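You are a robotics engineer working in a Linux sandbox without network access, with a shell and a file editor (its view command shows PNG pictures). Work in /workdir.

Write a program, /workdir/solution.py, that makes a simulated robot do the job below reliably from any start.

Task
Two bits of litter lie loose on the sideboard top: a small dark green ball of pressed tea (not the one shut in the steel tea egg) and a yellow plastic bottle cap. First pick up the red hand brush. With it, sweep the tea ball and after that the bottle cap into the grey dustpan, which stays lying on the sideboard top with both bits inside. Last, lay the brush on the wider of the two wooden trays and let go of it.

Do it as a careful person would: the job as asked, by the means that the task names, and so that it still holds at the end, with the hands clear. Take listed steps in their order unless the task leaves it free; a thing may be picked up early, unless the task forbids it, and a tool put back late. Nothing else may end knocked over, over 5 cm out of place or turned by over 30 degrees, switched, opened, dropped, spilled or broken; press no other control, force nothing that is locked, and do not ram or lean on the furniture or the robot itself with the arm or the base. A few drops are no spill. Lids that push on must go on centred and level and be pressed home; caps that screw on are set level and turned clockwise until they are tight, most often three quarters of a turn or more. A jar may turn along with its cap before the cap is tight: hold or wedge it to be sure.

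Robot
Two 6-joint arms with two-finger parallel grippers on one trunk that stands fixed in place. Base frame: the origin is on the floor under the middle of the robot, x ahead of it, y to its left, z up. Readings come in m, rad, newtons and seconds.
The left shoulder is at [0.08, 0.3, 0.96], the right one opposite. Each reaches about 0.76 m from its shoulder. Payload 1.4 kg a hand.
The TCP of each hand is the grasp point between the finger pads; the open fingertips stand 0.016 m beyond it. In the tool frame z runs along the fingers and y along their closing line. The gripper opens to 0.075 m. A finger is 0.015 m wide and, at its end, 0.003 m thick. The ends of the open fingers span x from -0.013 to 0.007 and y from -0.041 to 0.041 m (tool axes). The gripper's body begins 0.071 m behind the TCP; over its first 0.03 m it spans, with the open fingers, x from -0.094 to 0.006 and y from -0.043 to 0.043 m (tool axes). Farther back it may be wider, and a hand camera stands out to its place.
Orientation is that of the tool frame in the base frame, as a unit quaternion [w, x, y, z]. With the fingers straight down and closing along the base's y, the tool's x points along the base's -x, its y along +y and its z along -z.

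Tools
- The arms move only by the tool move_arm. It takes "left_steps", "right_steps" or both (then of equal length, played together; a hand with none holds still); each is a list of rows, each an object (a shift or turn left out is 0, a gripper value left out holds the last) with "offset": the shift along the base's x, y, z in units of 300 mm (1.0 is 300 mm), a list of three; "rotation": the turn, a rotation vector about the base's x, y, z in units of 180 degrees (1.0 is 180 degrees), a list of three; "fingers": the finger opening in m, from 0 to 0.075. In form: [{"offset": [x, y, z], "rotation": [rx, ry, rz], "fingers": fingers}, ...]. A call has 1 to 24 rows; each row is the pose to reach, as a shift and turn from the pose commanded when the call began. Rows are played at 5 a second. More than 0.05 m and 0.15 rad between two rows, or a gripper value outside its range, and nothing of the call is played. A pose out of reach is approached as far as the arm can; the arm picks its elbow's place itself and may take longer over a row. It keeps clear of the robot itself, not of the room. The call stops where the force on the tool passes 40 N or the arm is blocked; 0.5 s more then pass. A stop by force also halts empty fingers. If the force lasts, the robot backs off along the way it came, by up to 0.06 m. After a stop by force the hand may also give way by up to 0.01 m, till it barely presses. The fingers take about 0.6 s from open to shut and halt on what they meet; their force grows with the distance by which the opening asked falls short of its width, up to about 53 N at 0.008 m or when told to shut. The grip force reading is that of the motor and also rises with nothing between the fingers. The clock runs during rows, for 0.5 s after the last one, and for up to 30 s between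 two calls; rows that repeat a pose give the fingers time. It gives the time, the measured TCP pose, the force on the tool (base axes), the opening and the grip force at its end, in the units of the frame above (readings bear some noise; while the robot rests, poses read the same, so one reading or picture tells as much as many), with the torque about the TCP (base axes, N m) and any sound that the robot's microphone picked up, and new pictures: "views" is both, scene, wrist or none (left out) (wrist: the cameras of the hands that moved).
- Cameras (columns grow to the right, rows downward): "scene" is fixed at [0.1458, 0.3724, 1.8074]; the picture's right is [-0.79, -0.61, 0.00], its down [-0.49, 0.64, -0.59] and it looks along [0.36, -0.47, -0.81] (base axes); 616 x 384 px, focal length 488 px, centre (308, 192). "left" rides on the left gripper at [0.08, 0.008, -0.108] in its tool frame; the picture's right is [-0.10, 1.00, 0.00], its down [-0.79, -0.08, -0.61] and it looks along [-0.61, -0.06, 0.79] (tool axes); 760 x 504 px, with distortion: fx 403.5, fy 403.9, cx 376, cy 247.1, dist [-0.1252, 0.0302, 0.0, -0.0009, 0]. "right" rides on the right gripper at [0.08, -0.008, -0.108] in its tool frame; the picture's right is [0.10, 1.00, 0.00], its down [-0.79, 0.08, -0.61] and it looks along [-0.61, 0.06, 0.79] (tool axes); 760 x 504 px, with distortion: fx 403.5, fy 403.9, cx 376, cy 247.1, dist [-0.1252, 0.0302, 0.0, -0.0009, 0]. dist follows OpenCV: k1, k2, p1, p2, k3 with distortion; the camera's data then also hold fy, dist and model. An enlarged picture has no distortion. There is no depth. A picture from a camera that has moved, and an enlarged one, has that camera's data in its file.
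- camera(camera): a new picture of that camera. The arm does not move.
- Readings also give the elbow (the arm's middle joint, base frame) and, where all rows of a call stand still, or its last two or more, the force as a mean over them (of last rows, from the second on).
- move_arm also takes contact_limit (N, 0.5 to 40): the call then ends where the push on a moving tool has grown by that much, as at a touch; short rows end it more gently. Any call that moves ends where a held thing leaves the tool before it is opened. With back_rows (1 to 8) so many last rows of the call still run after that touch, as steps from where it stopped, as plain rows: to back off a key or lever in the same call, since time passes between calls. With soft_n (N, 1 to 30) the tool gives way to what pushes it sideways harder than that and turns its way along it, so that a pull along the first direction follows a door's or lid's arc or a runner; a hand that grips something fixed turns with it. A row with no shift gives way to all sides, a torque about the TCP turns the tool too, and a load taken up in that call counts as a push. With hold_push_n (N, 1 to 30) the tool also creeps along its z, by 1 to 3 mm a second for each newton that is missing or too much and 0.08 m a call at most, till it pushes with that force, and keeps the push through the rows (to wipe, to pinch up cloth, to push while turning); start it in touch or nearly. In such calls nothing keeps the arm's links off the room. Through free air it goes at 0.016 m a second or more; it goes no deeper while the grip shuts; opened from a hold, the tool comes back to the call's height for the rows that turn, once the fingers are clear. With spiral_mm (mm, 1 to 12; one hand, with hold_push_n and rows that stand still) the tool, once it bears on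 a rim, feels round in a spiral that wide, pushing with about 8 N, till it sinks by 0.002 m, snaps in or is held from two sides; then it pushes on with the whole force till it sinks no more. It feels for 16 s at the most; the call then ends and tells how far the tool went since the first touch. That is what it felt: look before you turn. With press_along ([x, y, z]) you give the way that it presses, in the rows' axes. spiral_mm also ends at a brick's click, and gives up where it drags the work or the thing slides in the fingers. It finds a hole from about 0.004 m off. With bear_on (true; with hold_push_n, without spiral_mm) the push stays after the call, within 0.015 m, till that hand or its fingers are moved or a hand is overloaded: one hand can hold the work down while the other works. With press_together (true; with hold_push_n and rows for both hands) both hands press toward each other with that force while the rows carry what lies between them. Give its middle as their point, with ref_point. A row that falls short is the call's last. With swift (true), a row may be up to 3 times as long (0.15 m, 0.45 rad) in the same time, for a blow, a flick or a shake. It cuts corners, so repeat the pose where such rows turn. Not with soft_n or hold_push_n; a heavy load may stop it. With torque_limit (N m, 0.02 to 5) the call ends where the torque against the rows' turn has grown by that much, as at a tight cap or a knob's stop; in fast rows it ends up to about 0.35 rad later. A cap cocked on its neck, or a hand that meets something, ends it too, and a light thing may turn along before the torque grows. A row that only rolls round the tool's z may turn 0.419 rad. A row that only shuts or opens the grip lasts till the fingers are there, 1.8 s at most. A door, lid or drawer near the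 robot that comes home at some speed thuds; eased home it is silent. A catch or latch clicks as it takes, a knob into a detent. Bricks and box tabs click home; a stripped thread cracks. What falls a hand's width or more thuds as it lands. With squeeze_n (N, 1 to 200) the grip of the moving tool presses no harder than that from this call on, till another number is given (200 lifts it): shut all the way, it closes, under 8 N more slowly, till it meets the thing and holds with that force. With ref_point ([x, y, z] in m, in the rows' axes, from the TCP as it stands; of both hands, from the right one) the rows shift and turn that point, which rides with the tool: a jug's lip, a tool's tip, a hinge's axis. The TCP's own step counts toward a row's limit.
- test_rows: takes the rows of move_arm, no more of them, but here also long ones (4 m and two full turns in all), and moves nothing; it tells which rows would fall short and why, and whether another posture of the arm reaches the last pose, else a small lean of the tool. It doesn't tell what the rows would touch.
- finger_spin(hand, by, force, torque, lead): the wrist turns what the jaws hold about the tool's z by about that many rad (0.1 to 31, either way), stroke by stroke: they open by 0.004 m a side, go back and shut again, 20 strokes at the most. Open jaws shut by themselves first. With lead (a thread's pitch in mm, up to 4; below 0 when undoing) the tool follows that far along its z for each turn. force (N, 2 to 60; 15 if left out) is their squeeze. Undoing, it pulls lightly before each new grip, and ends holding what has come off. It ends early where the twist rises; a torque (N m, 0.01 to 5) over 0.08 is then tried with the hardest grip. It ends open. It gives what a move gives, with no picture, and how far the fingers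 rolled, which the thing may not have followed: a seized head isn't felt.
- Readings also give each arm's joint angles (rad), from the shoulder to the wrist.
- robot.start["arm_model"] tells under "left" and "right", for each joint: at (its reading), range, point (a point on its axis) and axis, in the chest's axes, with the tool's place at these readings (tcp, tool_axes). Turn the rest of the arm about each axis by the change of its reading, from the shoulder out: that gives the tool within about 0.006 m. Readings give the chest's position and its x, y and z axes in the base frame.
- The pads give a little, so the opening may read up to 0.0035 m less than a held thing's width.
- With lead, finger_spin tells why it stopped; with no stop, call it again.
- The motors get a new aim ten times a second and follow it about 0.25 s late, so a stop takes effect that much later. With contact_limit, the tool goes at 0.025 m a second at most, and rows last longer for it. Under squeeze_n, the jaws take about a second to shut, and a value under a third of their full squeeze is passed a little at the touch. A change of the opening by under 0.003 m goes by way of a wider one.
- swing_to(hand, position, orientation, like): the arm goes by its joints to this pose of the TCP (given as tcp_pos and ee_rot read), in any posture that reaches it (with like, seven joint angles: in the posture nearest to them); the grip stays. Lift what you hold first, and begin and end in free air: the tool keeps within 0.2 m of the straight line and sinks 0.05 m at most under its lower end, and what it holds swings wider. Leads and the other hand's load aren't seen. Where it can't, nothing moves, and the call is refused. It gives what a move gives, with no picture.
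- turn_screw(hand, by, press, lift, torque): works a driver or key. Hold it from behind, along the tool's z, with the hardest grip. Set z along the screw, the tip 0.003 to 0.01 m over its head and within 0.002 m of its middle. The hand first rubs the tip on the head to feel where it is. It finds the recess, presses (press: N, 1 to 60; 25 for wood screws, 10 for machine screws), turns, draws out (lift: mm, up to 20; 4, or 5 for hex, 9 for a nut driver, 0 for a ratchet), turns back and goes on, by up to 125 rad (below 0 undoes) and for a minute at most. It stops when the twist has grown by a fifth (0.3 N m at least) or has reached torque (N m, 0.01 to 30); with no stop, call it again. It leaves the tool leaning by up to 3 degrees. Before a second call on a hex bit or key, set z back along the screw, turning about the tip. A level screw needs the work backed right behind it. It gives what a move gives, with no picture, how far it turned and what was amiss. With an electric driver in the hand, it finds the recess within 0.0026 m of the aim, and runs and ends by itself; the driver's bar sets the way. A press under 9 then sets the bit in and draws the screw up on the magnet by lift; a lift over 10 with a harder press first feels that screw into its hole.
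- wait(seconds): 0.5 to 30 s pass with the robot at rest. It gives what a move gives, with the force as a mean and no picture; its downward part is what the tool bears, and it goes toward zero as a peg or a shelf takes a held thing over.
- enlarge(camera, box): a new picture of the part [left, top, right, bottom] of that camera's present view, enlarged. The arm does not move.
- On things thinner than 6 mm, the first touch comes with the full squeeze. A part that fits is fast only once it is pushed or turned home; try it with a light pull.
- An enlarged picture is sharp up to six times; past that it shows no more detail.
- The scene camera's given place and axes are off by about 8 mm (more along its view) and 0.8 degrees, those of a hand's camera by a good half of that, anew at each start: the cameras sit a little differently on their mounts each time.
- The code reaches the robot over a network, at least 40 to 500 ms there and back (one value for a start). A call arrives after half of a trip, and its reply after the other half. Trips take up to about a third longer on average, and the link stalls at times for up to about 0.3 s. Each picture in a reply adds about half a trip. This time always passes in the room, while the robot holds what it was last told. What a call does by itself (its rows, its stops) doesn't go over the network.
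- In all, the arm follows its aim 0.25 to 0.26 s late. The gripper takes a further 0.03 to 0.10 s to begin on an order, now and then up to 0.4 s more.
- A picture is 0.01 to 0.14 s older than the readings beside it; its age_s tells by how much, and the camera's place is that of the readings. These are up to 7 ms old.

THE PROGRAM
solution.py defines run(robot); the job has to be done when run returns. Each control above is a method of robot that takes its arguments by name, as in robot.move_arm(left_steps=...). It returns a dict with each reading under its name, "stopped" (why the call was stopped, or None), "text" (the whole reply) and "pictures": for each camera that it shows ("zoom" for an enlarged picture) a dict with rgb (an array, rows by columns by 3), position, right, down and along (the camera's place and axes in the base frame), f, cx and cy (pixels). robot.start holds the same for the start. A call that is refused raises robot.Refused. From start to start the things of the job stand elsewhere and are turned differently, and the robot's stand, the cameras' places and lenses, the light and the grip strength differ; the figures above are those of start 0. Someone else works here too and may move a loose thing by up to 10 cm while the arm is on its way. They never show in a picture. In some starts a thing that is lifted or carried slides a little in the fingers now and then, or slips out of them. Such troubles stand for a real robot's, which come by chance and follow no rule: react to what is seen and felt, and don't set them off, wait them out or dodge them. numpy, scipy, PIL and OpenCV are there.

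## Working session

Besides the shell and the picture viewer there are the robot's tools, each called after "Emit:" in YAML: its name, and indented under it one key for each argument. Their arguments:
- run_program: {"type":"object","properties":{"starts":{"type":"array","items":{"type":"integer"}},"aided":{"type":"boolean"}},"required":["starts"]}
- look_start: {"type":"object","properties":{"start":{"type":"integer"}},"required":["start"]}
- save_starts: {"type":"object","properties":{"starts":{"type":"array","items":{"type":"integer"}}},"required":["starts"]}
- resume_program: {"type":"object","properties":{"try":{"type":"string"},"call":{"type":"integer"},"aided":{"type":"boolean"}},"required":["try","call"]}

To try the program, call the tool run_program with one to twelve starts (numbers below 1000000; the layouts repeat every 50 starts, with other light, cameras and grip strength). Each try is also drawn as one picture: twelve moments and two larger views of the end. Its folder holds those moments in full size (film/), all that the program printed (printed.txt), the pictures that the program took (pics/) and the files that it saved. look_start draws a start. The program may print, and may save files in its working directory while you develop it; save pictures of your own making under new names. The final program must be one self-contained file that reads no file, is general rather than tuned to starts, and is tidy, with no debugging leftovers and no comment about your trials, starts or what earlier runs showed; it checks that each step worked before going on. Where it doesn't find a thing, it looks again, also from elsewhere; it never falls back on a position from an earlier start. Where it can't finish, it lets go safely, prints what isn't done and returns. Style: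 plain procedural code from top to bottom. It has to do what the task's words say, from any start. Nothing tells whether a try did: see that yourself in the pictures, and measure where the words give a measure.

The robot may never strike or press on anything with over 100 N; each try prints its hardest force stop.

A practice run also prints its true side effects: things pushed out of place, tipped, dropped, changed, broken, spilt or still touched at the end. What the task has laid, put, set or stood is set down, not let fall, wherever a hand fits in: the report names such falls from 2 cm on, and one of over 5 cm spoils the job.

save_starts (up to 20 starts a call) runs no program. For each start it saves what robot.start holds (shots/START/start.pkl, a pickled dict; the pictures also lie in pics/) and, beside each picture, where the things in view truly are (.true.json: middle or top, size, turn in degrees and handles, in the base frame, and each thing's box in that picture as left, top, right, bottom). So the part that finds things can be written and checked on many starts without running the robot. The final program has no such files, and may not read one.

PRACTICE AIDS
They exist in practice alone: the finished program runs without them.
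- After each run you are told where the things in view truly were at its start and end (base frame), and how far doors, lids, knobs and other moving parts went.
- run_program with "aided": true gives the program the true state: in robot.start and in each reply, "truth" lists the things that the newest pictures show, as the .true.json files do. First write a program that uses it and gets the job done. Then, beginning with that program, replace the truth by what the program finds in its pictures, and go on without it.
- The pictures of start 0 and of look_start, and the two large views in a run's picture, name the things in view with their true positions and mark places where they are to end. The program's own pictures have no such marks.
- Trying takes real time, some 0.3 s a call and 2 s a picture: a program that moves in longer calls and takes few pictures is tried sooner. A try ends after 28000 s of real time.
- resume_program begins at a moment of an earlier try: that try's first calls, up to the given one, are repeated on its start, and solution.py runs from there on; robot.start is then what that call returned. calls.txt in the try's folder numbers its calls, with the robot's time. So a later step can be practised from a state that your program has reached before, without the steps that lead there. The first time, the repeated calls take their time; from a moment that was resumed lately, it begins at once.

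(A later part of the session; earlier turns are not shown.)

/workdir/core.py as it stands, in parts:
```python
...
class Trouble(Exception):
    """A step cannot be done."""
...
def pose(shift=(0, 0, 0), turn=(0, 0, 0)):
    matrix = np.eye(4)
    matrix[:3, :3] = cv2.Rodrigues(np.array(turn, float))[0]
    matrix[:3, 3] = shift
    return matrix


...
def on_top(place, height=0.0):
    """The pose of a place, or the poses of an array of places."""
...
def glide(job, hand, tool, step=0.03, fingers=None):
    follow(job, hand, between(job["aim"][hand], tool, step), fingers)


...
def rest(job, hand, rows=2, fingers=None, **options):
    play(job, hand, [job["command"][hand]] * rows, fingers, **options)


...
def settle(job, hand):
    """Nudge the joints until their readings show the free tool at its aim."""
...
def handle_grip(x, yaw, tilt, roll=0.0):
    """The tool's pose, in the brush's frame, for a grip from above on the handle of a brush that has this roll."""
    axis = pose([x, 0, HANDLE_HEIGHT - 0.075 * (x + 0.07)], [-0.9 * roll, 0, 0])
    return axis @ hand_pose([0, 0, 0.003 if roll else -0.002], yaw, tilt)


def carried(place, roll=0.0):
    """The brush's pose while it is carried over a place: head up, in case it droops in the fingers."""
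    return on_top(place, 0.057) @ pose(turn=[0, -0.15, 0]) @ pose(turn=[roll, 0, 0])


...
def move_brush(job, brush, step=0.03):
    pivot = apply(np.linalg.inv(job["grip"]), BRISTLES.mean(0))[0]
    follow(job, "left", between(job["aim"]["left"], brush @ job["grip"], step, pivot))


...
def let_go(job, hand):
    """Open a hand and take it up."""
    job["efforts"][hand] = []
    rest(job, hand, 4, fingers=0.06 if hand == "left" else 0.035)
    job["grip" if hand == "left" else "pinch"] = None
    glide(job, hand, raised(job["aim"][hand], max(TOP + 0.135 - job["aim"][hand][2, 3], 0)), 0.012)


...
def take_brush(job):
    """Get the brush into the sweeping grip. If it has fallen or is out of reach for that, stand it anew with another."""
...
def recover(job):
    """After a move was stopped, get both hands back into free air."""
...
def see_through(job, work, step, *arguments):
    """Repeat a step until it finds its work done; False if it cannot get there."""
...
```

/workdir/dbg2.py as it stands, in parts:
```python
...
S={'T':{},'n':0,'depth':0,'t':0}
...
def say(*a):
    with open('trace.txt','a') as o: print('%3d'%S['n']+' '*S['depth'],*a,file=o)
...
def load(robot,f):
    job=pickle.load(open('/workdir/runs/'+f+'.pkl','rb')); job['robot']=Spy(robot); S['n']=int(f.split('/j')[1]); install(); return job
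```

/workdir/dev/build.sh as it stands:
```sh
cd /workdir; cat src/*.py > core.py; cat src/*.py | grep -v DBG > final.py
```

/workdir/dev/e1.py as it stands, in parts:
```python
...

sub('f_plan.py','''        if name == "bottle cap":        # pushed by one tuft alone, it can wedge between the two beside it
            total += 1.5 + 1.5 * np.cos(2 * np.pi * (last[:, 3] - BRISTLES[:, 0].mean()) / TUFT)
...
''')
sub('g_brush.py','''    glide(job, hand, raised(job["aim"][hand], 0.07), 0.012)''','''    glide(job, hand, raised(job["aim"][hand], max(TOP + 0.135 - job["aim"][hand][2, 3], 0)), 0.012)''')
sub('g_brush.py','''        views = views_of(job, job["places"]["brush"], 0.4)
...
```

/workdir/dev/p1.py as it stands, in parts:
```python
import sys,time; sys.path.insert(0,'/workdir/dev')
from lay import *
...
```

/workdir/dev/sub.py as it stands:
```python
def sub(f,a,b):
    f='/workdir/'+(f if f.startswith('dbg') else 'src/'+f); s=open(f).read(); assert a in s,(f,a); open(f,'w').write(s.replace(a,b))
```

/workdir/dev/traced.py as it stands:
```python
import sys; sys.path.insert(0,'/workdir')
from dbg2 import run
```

View /workdir/runs/042_start1008/film.png

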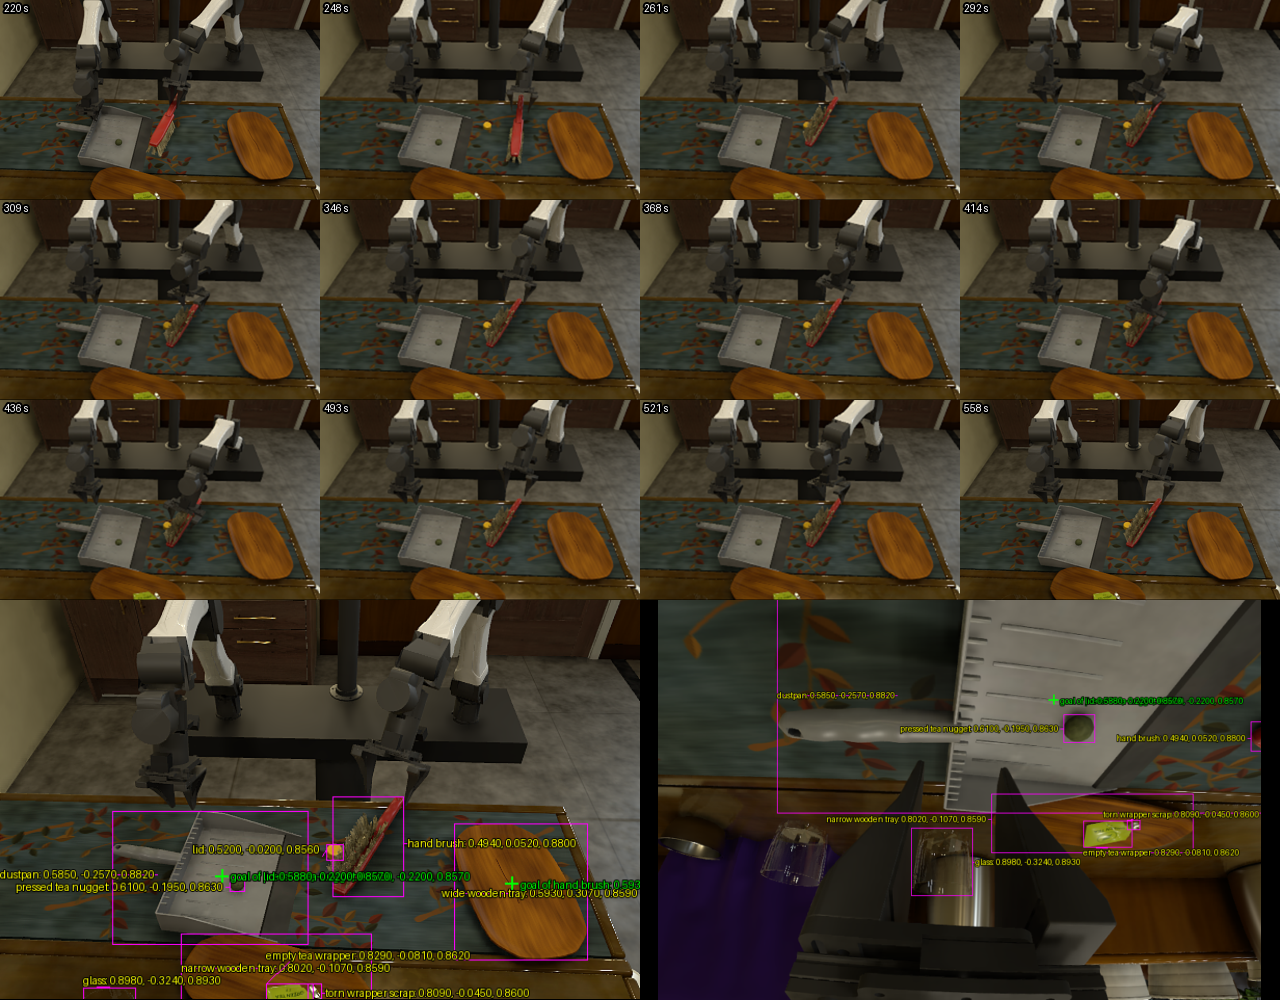

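```bash
cd /workdir; grep -n "DROP\|tilt" runs/041_start1008/trace.txt | head -12 | cut -c1-160; cat runs/041_start1008/calls.txt | sed -n 25,40p | cut -c1-120; ls runs/041_start1008/*.pkl | head -20; cat dev/d6.py
```

```text
1:145 DROP (0.5, 0.1, -0.2) 0
2:153 brush (518 105 33) s[63.  0.  0.] err (-1 0 0) tilt0 f0
4:159  brush (519 103 32) s[-15.  60.   0.] err (0 -2 -1) tilt0 f0
6:173 DROP (0.5, 0.1, -0.2) 0.35
7:181 brush (537 42 -24) s[80. 54.  6.] err (2 -34 8) tilt90 f0
9:187  brush (548 49 -25) s[83. 70.  6.] err (13 -27 7) tilt90 f0
10:197 brush (520 -11 -28) s[83. 54.  5.] err (-15 -87 4) tilt90 f0
12:203  brush (552 55 -27) s[69. 72.  0.] err (17 -21 5) tilt90 f0
13:207 brush (563 50 -27) s[67. 71.  3.] err (28 -26 5) tilt90 f0
15:213  brush (565 48 -27) s[85. 57.  6.] err (30 -28 5) tilt90 f0
16:223 brush (552 54 -27) s[85. 45.  5.] err (17 -22 5) tilt90 f0
18:229  brush (554 53 -27) s[85. 59.  6.] err (19 -23 5) tilt90 f0
25 41.4 s move_arm
26 41.5 s camera
27 48.3 s move_arm
28 49.3 s move_arm
29 52.5 s move_arm
30 53.3 s move_arm
31 53.4 s camera
32 57.7 s move_arm
33 58.5 s move_arm
34 59.3 s move_arm
35 59.4 s camera
36 63.7 s move_arm
37 64.5 s move_arm
38 64.6 s camera
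39 68.6 s move_arm
40 69.4 s move_arm
runs/041_start1008/g171.pkl
runs/041_start1008/j153.pkl
runs/041_start1008/j181.pkl
runs/041_start1008/j197.pkl
runs/041_start1008/j207.pkl
runs/041_start1008/j223.pkl
runs/041_start1008/j239.pkl
runs/041_start1008/j255.pkl
runs/041_start1008/j271.pkl
runs/041_start1008/j287.pkl
runs/041_start1008/j304.pkl
runs/041_start1008/j320.pkl
runs/041_start1008/j336.pkl
runs/041_start1008/j352.pkl
runs/041_start1008/j368.pkl
runs/041_start1008/j384.pkl
runs/041_start1008/j400.pkl
runs/041_start1008/j416.pkl
runs/041_start1008/j432.pkl
runs/041_start1008/j448.pkl
from reg import *
job,V=runviews('041_start1008'); V=[v for v in V if v['n']>=180]
for v in V: add_colours(v,job['teal'][v['name']])
G=[V[i:i+3] for i in range(0,len(V),3)]; ims=[]; np.set_printoptions(precision=0)
T=on_top([.535,.075,np.radians(-32)],.018)@pose(turn=[np.pi/2,0,0])@pose([0,0,-.039])
for k in range(4,12):
    g=G[k]; b=find_brush(g,np.array([.535,.076]),.15); b=pose() if b is None else b; f,n=fit_brush(g,T,np.array([0.02, 0.02, 0.001, 0.005, 0.005, 0.1]))
    print(k,np.array(DBG['fits']),apply(b,[0,0,.039])*1e3,np.degrees(place_of(b)[2]).round(),b[2,1].round(),'true start',n,apply(f,[0,0,.039])*1e3,find_outline(g,'fallen brush',np.array([.535,.076]),0,.15)*[1e3,1e3,57])
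    if k in (4,5,7):
      for v in g[:2]:
        im=v['rgb'][...,::-1].copy()
        for part in brush_corners(): cv2.polylines(im,[cv2.convexHull(project(v,v['camera'],apply(T,part)).astype(np.int32))],True,(0,255,0),1)
        for p in red_outline(v,T): cv2.circle(im,tuple(map(int,p)),1,(255,255,0))
        ims.append(cv2.resize(im,(500,320),interpolation=cv2.INTER_AREA))
cv2.imwrite('a.png',np.vstack([np.hstack(ims[::2]),np.hstack(ims[1::2])]))
```

```bash
cd /workdir; cat > dev/drop.py <<'E'
import sys; sys.path.insert(0,'/workdir')
from dbg2 import *
def run(robot):
    job=load(robot,'040_start1008/j143'); job['reply']=robot.move_arm(left_steps=[{'offset':[0,0,0]}]); job['roll']=0
    for place,roll in (((.52,.13,-.2),.45),((.52,.07,-.2),-.45),((.5,.11,-.8),.45),((.46,.12,-.9),-.45)):
        core.move_brush(job,carried(place)); core.move_brush(job,on_top(place,.012)@pose(turn=[roll,0,0]),.012); settle(job,'left'); say('DROP',place,roll)
        job['efforts']['left']=[]; rest(job,'left',5,fingers=.075); job['grip']=None; glide(job,'left',job['aim']['left']@pose([0,0,-.07]),.012)
        recover(job); n=S['n']
        def step(job):
            if S['n']>n+110: raise Trouble('too long')
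            return core.take_brush(job)
        if not see_through(job,'pick up',step): break
E
cp dev/drop.py solution.py
```

```text
(no output)
```

Emit:
resume_program:
  try: "040_start1008"
  call: 143
  aided: true

```text
start 1008: the program ran to its end; ended at 400 s after 122 calls; force stops 0; side effects: none; picture: runs/043_start1008/film.png
truly, at the start (base frame, m): hand brush middle [0.388, 0.14, 0.889], turned -85.0 degrees; pressed tea nugget middle [0.662, -0.006, 0.859], turned 129.0 degrees; dustpan middle [0.59, -0.258, 0.882], turned 90.0 degrees; lid middle [0.52, -0.02, 0.856], turned -90.0 degrees; wide wooden tray middle [0.593, 0.307, 0.859], turned 8.0 degrees; middle left sideboard drawer middle [0.537, -0.289, 0.715], slid to 0.0 (shut 0.0, open 0.32); far left sideboard drawer middle [0.537, 0.194, 0.715], slid to 0.0 (shut 0.0, open 0.32); narrow wooden tray middle [0.802, -0.107, 0.859], turned -105.0 degrees
truly, at the end (base frame, m): hand brush middle [0.501, 0.043, 0.88], turned -16.0 degrees; pressed tea nugget middle [0.61, -0.195, 0.863], turned 170.0 degrees; dustpan middle [0.585, -0.257, 0.882], turned 84.0 degrees; lid middle [0.52, -0.02, 0.856], turned -90.0 degrees; wide wooden tray middle [0.593, 0.307, 0.859], turned 8.0 degrees; narrow wooden tray middle [0.802, -0.107, 0.859], turned -105.0 degrees; torn wrapper scrap middle [0.809, -0.045, 0.86], its own corners [[0.812, -0.057, 0.858], [0.793, -0.049, 0.858], [0.805, -0.042, 0.861], [0.822, -0.032, 0.858]], 100% lying open; glass middle [0.898, -0.324, 0.893], turned -90.0 degrees; empty tea wrapper middle [0.829, -0.081, 0.862], its own corners [[0.799, -0.069, 0.858], [0.806, -0.12, 0.862], [0.875, -0.102, 0.87], [0.859, -0.038,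 0.861]], 100% lying open
truly, parts that move: middle left sideboard drawer slides from 0 (shut) to 320 (open) mm: 0 at the start, 0 to 0 on the way, 0 at the end; far left sideboard drawer slides from 0 (shut) to 320 (open) mm: 0 at the start, 0 to 0 on the way, 0 at the end
Stopped: the fingers missed the handle
Stopped: the fingers missed the handle
Stopped: the fingers missed the handle
Stopped: the fingers missed the handle
Giving up: too long
Could not pick up.
```

```bash
cd /workdir; cat runs/043_start1008/trace.txt | cut -c1-200 | head -12
```

```text
146 DROP (0.52, 0.13, -0.2) 0.45
156 brush (531 132 -32) s[69. 65.  0.] err (23 30 -1) tilt90 f0
156 grasp [-55.   3.  62.] y0 t17 l-80
162  brush (527 133 -32) s[71. 86.  0.] err (19 31 -1) tilt90 f0
175  grip [-57.   1.  63.] y22 t-6 l-79 w21.6 agree 101 h54 true f14 t99 err [ 2. -1. -0.]
179 wide tray (593 302 8) s[74. 24.  0.] err (0 -5 0) tilt0 f0
179 tea ball (605 -197 0) s[99.  0. 99.] err (-5 -2 0) tilt0 f4 pan [-110.  -18.]
179 bottle cap (519 -22 0) s[100.  77.   0.] err (-1 -2 0) tilt0 f0 pan [54. 86.]
184 grip [-57.   1.  63.] y21 t-4 l-79 w21.6 agree 105 h51 true f14 t99 err [ 1. -2. -1.]
184 stand (529 127 -17)
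194 brush (497 -20 -13) s[46. 36.  0.] err (-4 -63 3) tilt177 f-17
194 grasp [-55.  -3.  62.] y0 t17 l80
```

View /workdir/runs/043_start1008/film.png

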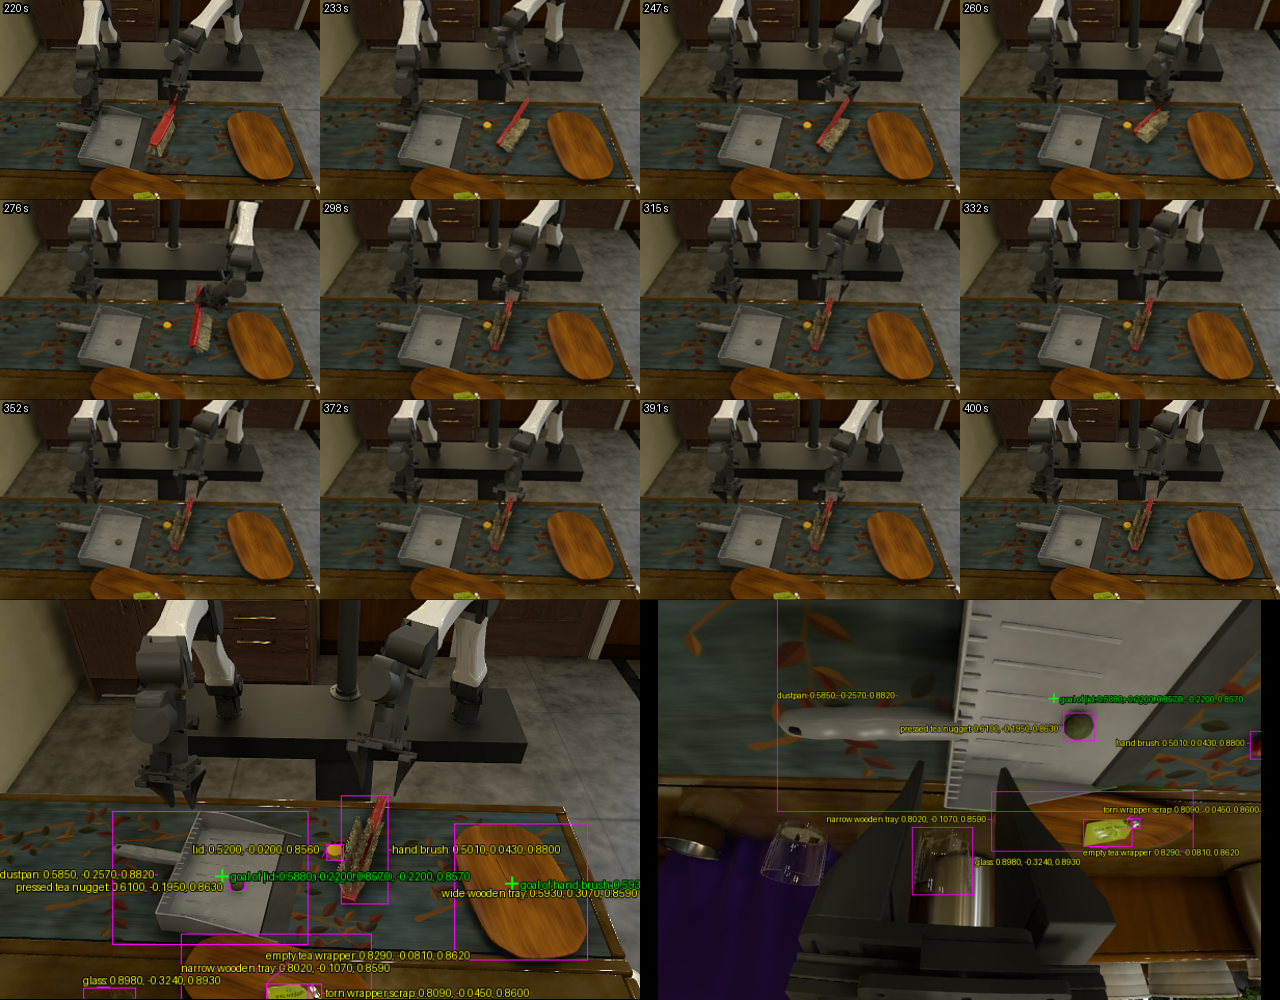

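```bash
cd /workdir; cat dev/sub.py; cat > /tmp/e.py <<'E'
import sys; sys.path.insert(0,'/workdir/dev')
from sub import sub
sub('g_brush.py','''    """Open a hand and take it up."""
    job["efforts"][hand] = []
    rest(job, hand, 4, fingers=0.06 if hand == "left" else 0.035)
    job["grip" if hand == "left" else "pinch"] = None
''','''    """Open a hand and take it up; a hand with one finger below the other draws back first."""
    job["efforts"][hand] = []
    rest(job, hand, 4, fingers=0.06 if hand == "left" else 0.035)
    job["grip" if hand == "left" else "pinch"] = None
    if abs(job["aim"][hand][2, 1]) > 0.7:
        glide(job, hand, job["aim"][hand] @ pose([0, 0, -0.05]), 0.01)
''')
sub('f_plan.py','[-0.9 * roll, 0, 0]','[-0.95 * roll, 0, 0]')
E
python /tmp/e.py; sh dev/build.sh; grep -n "draws back" core.py
```

```text
def sub(f,a,b):
    f='/workdir/'+(f if f.startswith('dbg') else 'src/'+f); s=open(f).read(); assert a in s,(f,a); open(f,'w').write(s.replace(a,b))
1024:    """Open a hand and take it up; a hand with one finger below the other draws back first."""
```

Emit:
resume_program:
  try: "040_start1008"
  call: 143
  aided: true

```text
start 1008: the program ran to its end; ended at 620 s after 301 calls; force stops 0; side effects: hand brush is still touched; picture: runs/044_start1008/film.png
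truly, at the start (base frame, m): hand brush middle [0.388, 0.14, 0.889], turned -85.0 degrees; pressed tea nugget middle [0.662, -0.006, 0.859], turned 129.0 degrees; dustpan middle [0.59, -0.258, 0.882], turned 90.0 degrees; lid middle [0.52, -0.02, 0.856], turned -90.0 degrees; wide wooden tray middle [0.593, 0.307, 0.859], turned 8.0 degrees; middle left sideboard drawer middle [0.537, -0.289, 0.715], slid to 0.0 (shut 0.0, open 0.32); far left sideboard drawer middle [0.537, 0.194, 0.715], slid to 0.0 (shut 0.0, open 0.32); narrow wooden tray middle [0.802, -0.107, 0.859], turned -105.0 degrees
truly, at the end (base frame, m): hand brush middle [0.473, 0.121, 0.946], turned -40.0 degrees; pressed tea nugget middle [0.61, -0.195, 0.863], turned 170.0 degrees; dustpan middle [0.585, -0.257, 0.882], turned 84.0 degrees; lid middle [0.57, -0.136, 0.863], turned -60.0 degrees; wide wooden tray middle [0.593, 0.307, 0.859], turned 8.0 degrees; middle left sideboard drawer middle [0.537, -0.289, 0.715], slid to 0.0 (shut 0.0, open 0.32); far left sideboard drawer middle [0.537, 0.194, 0.715], slid to 0.0 (shut 0.0, open 0.32); narrow wooden tray middle [0.802, -0.107, 0.859], turned -105.0 degrees; glass middle [0.898, -0.324, 0.893], turned -90.0 degrees; empty tea wrapper middle [0.829, -0.081, 0.862], its own corners [[0.799, -0.069, 0.858], [0.806, -0.12, 0.862], [0.875, -0.102, 0.87], [0.859, -0.038, 0.861]], 100% lying open; torn wrapper scrap middle [0.809, -0.045, 0.86], its own corners [[0.812, -0.057, 0.858], [0.793, -0.049, 0.858], [0.805, -0.042, 0.861], [0.822, -0.032, 0.858]], 100% lying open
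truly, parts that move: middle left sideboard drawer slides from 0 (shut) to 320 (open) mm: 0 at the start, 0 to 0 on the way, 0 at the end; far left sideboard drawer slides from 0 (shut) to 320 (open) mm: 0 at the start, 0 to 0 on the way, 0 at the end
```

```bash
cd /workdir; grep -v "wide tray\|tea ball" runs/044_start1008/trace.txt | cut -c1-130
```

```text
147 DROP (0.52, 0.13, -0.2) 0.45
157 brush (529 130 -28) s[68. 81.  0.] err (22 31 -1) tilt90 f0
157 grasp [-55.   3.  62.] y0 t17 l-84
163  brush (524 132 -28) s[68. 84.  0.] err (17 33 -1) tilt90 f0
176  grip [-56.   2.  63.] y32 t-15 l-83 w21.6 agree 93 h56 true f18 t95 err [ 1. -1. -0.]
180 bottle cap (518 -22 0) s[100.  99.   0.] err (-2 -2 0) tilt0 f0 pan [54. 87.]
185 grip [-56.   2.  63.] y30 t-13 l-83 w21.6 agree 122 h53 true f17 t95 err [ 0. -1. -1.]
185 stand (526 127 -6)
197 brush (524 131 -6) s[61.  0.  0.] err (1 -4 0) tilt0 f0
197 grasp [-75.   0.  61.] y0 t37 l0
203  brush (522 132 -6) s[65. 14.  0.] err (-1 -3 0) tilt0 f0
216  grip [-77.  -0.  60.] y0 t38 l0 w21.6 agree 190 h57 true f36 t9 err [ 1. -2. -0.]
221 DROP (0.52, 0.07, -0.2) -0.45
231 brush (538 65 7) s[85.  0. 58.] err (6 -42 -1) tilt90 f0
231 grasp [-55.  -3.  62.] y0 t17 l84
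237  brush (552 183 0) s[64. 88.  0.] err (20 76 -8) tilt90 f0
241 brush (545 66 8) s[63.  0. 89.] err (13 -41 0) tilt90 f0
241 grasp [-55.  -3.  62.] y0 t17 l84
247  brush (548 67 8) s[68.  0. 78.] err (16 -40 0) tilt90 f0
260  grip [-53.   0.  62.] y-33 t-16 l83 w22.1 agree 105 h56 true f16 t97 err [10. -4.  1.]
264 bottle cap (518 -22 0) s[100. 100.   0.] err (-2 -2 0) tilt0 f0 pan [54. 87.]
269 grip [-53.   0.  62.] y-30 t-13 l83 w22.1 agree 77 h52 true f16 t97 err [  6. -11.   0.]
269 stand (549 71 -39)
281 brush (540 74 -37) s[67.  0.  0.] err (1 -4 -1) tilt0 f0
281 grasp [-75.   0.  61.] y0 t37 l0
287  brush (540 73 -37) s[67.  7.  0.] err (1 -5 -1) tilt0 f0
300  grip [-74.  -0.  61.] y0 t37 l0 w21.6 agree 193 h56 true f38 t8 err [ 3. -4. -1.]
305 DROP (0.5, 0.11, -0.8) 0.45
315 brush (499 76 -76) s[78. 61.  0.] err (37 5 -1) tilt90 f0
315 grasp [-55.   3.  62.] y0 t17 l-84
321  brush (499 73 -76) s[34.  0. 86.] err (37 2 -1) tilt90 f0
333  grip [-53.  -0.  63.] y37 t-20 l-83 w21.6 agree 146 h54 true f14 t95 err [ 3. -4.  1.]
337 bottle cap (565 -138 0) s[100.   0. 100.] err (-5 -2 0) tilt7 f3 pan [-56.  28.]
342 grip [-53.  -0.  63.] y34 t-17 l-83 w21.6 agree 90 h53 true f15 t95 err [ 2. -1.  1.]
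342 stand (495 70 -13)
353 brush (493 75 -13) s[67. -8.  0.] err (1 -3 0) tilt0 f0
353 grasp [-75.   0.  61.] y0 t37 l0
359  brush (491 75 -13) s[29. 59.  0.] err (-1 -3 0) tilt0 f0
372  grip [-77.  -0.  60.] y0 t37 l0 w21.6 agree 178 h54 true f34 t9 err [ 1. -3. -0.]
375 DROP (0.46, 0.12, -0.9) -0.45
385 brush (479 110 -27) s[88.  0. 66.] err (-17 -41 0) tilt90 f0
385 grasp [-55.  -3.  62.] y0 t17 l84
391  brush (477 112 -27) s[90. 82.  0.] err (-19 -39 0) tilt90 f0
404  grip [-55.  -2.  62.] y-36 t-19 l83 w21.6 agree 94 h58 true f19 t94 err [-1. -5. -1.]
408 bottle cap (565 -138 0) s[100.  83. 100.] err (-5 -2 0) tilt7 f3 pan [-56.  28.]
413 grip [-55.  -2.  62.] y-32 t-15 l83 w21.6 agree 104 h52 true f18 t94 err [-1. -4. -1.]
413 stand (483 114 -41)
424 brush (480 112 -41) s[65.  0.  0.] err (1 -4 -1) tilt0 f0
424 grasp [-75.   0.  61.] y0 t37 l0
430  brush (478 113 -41) s[67.  0.  0.] err (-1 -3 -1) tilt0 f0
443  grip [-77.  -0.  60.] y0 t38 l0 w21.6 agree 180 h55 true f36 t9 err [ 0. -5. -1.]
```

View /workdir/runs/044_start1008/film.png

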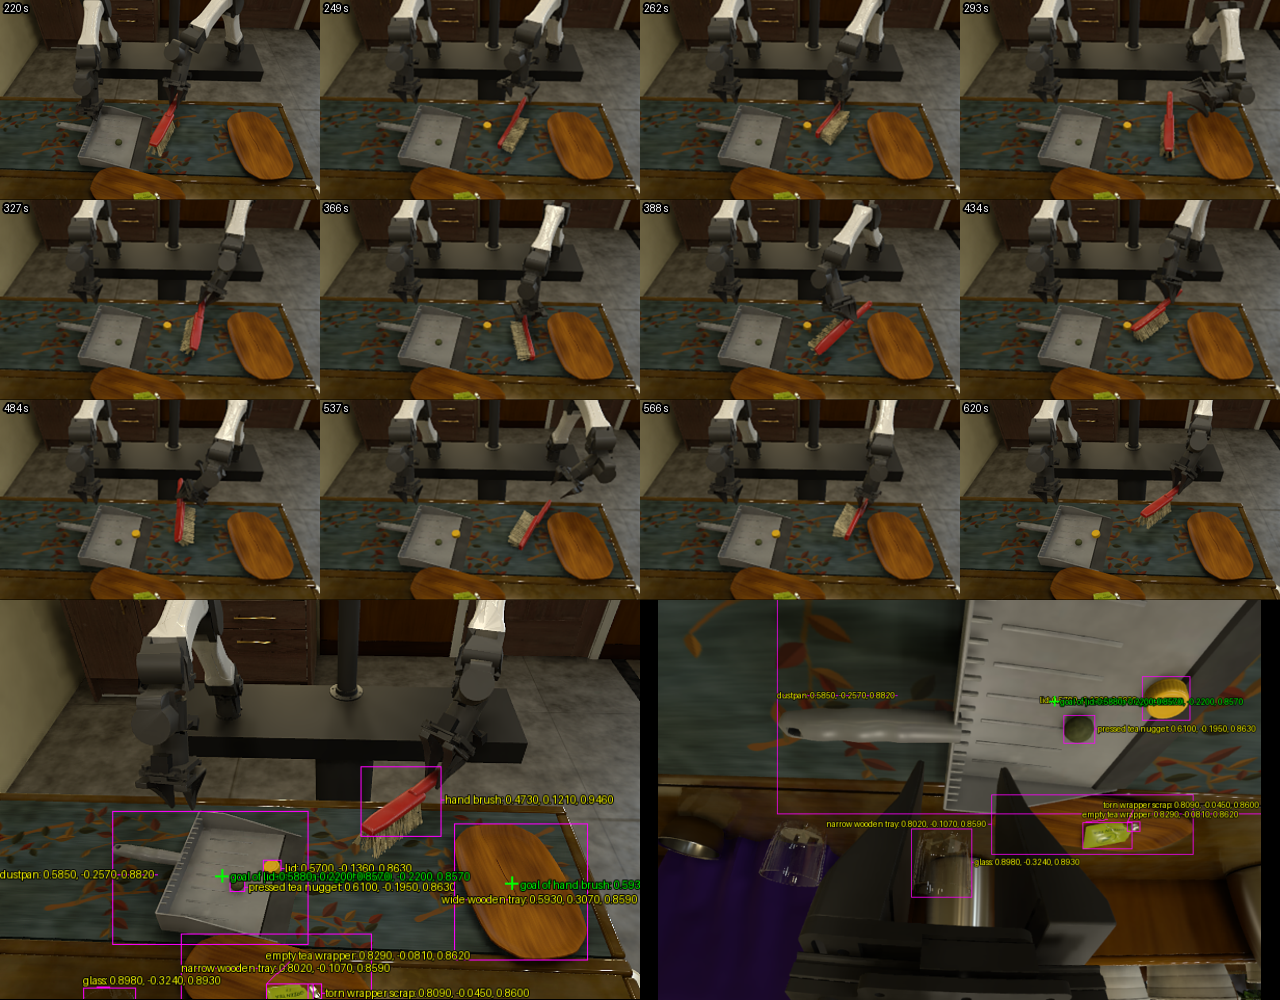

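```bash
cd /workdir; for r in 032 038 040; do echo $r $(ls -d runs/${r}_* | sed 's/.*start//' | awk '{printf "%d ", $1%50}'); done; cp -r src dev/src_044; cp dev/traced.py solution.py; cat dev/an.py
```

```text
032 1 10 15 17 18 19 21 3 6 7
038 13 12 14 2 34 22 23 26 28 29 31 7
040 0 4 8 9 11 16 20 24 25 27 30 32
"""anomalies in traces: an.py '040*'"""
import sys,glob,re,numpy as np
for f in sorted(glob.glob('/workdir/runs/'+sys.argv[1]+'/trace.txt')):
    L=open(f).read().split('\n'); E=[]
    for l in L:
        m=re.search(r' err \((.*?)\)',l)
        if m and 'grip' not in l: E.append((l,np.array(m[1].split(),float)))
    c=np.median([e[:2] for _,e in E],0); T='\n'.join(L)
    print(f.split('/')[-2][4:],'off',c,'grasps',T.count(' grasp '),'pinch',T.count('pinched'),'plans',T.count(' plan '),'push',T.count('pushed'),'floors',re.findall(r'floor (-?\d+)',T),'tilts',' '.join(re.findall(r'grip .* t(-?\d+) l',T)),L[-2].strip()[4:])
    for l,e in E:
        if np.hypot(*(e[:2]-c))>13: print('    ',re.sub(r's\[(.{16})[^\]]*\]',r's[\1..]',l)[:100])
    for l in L:
        if '!!' in l or ('NOT SEEN' in l): print('    ',l[:130])
```

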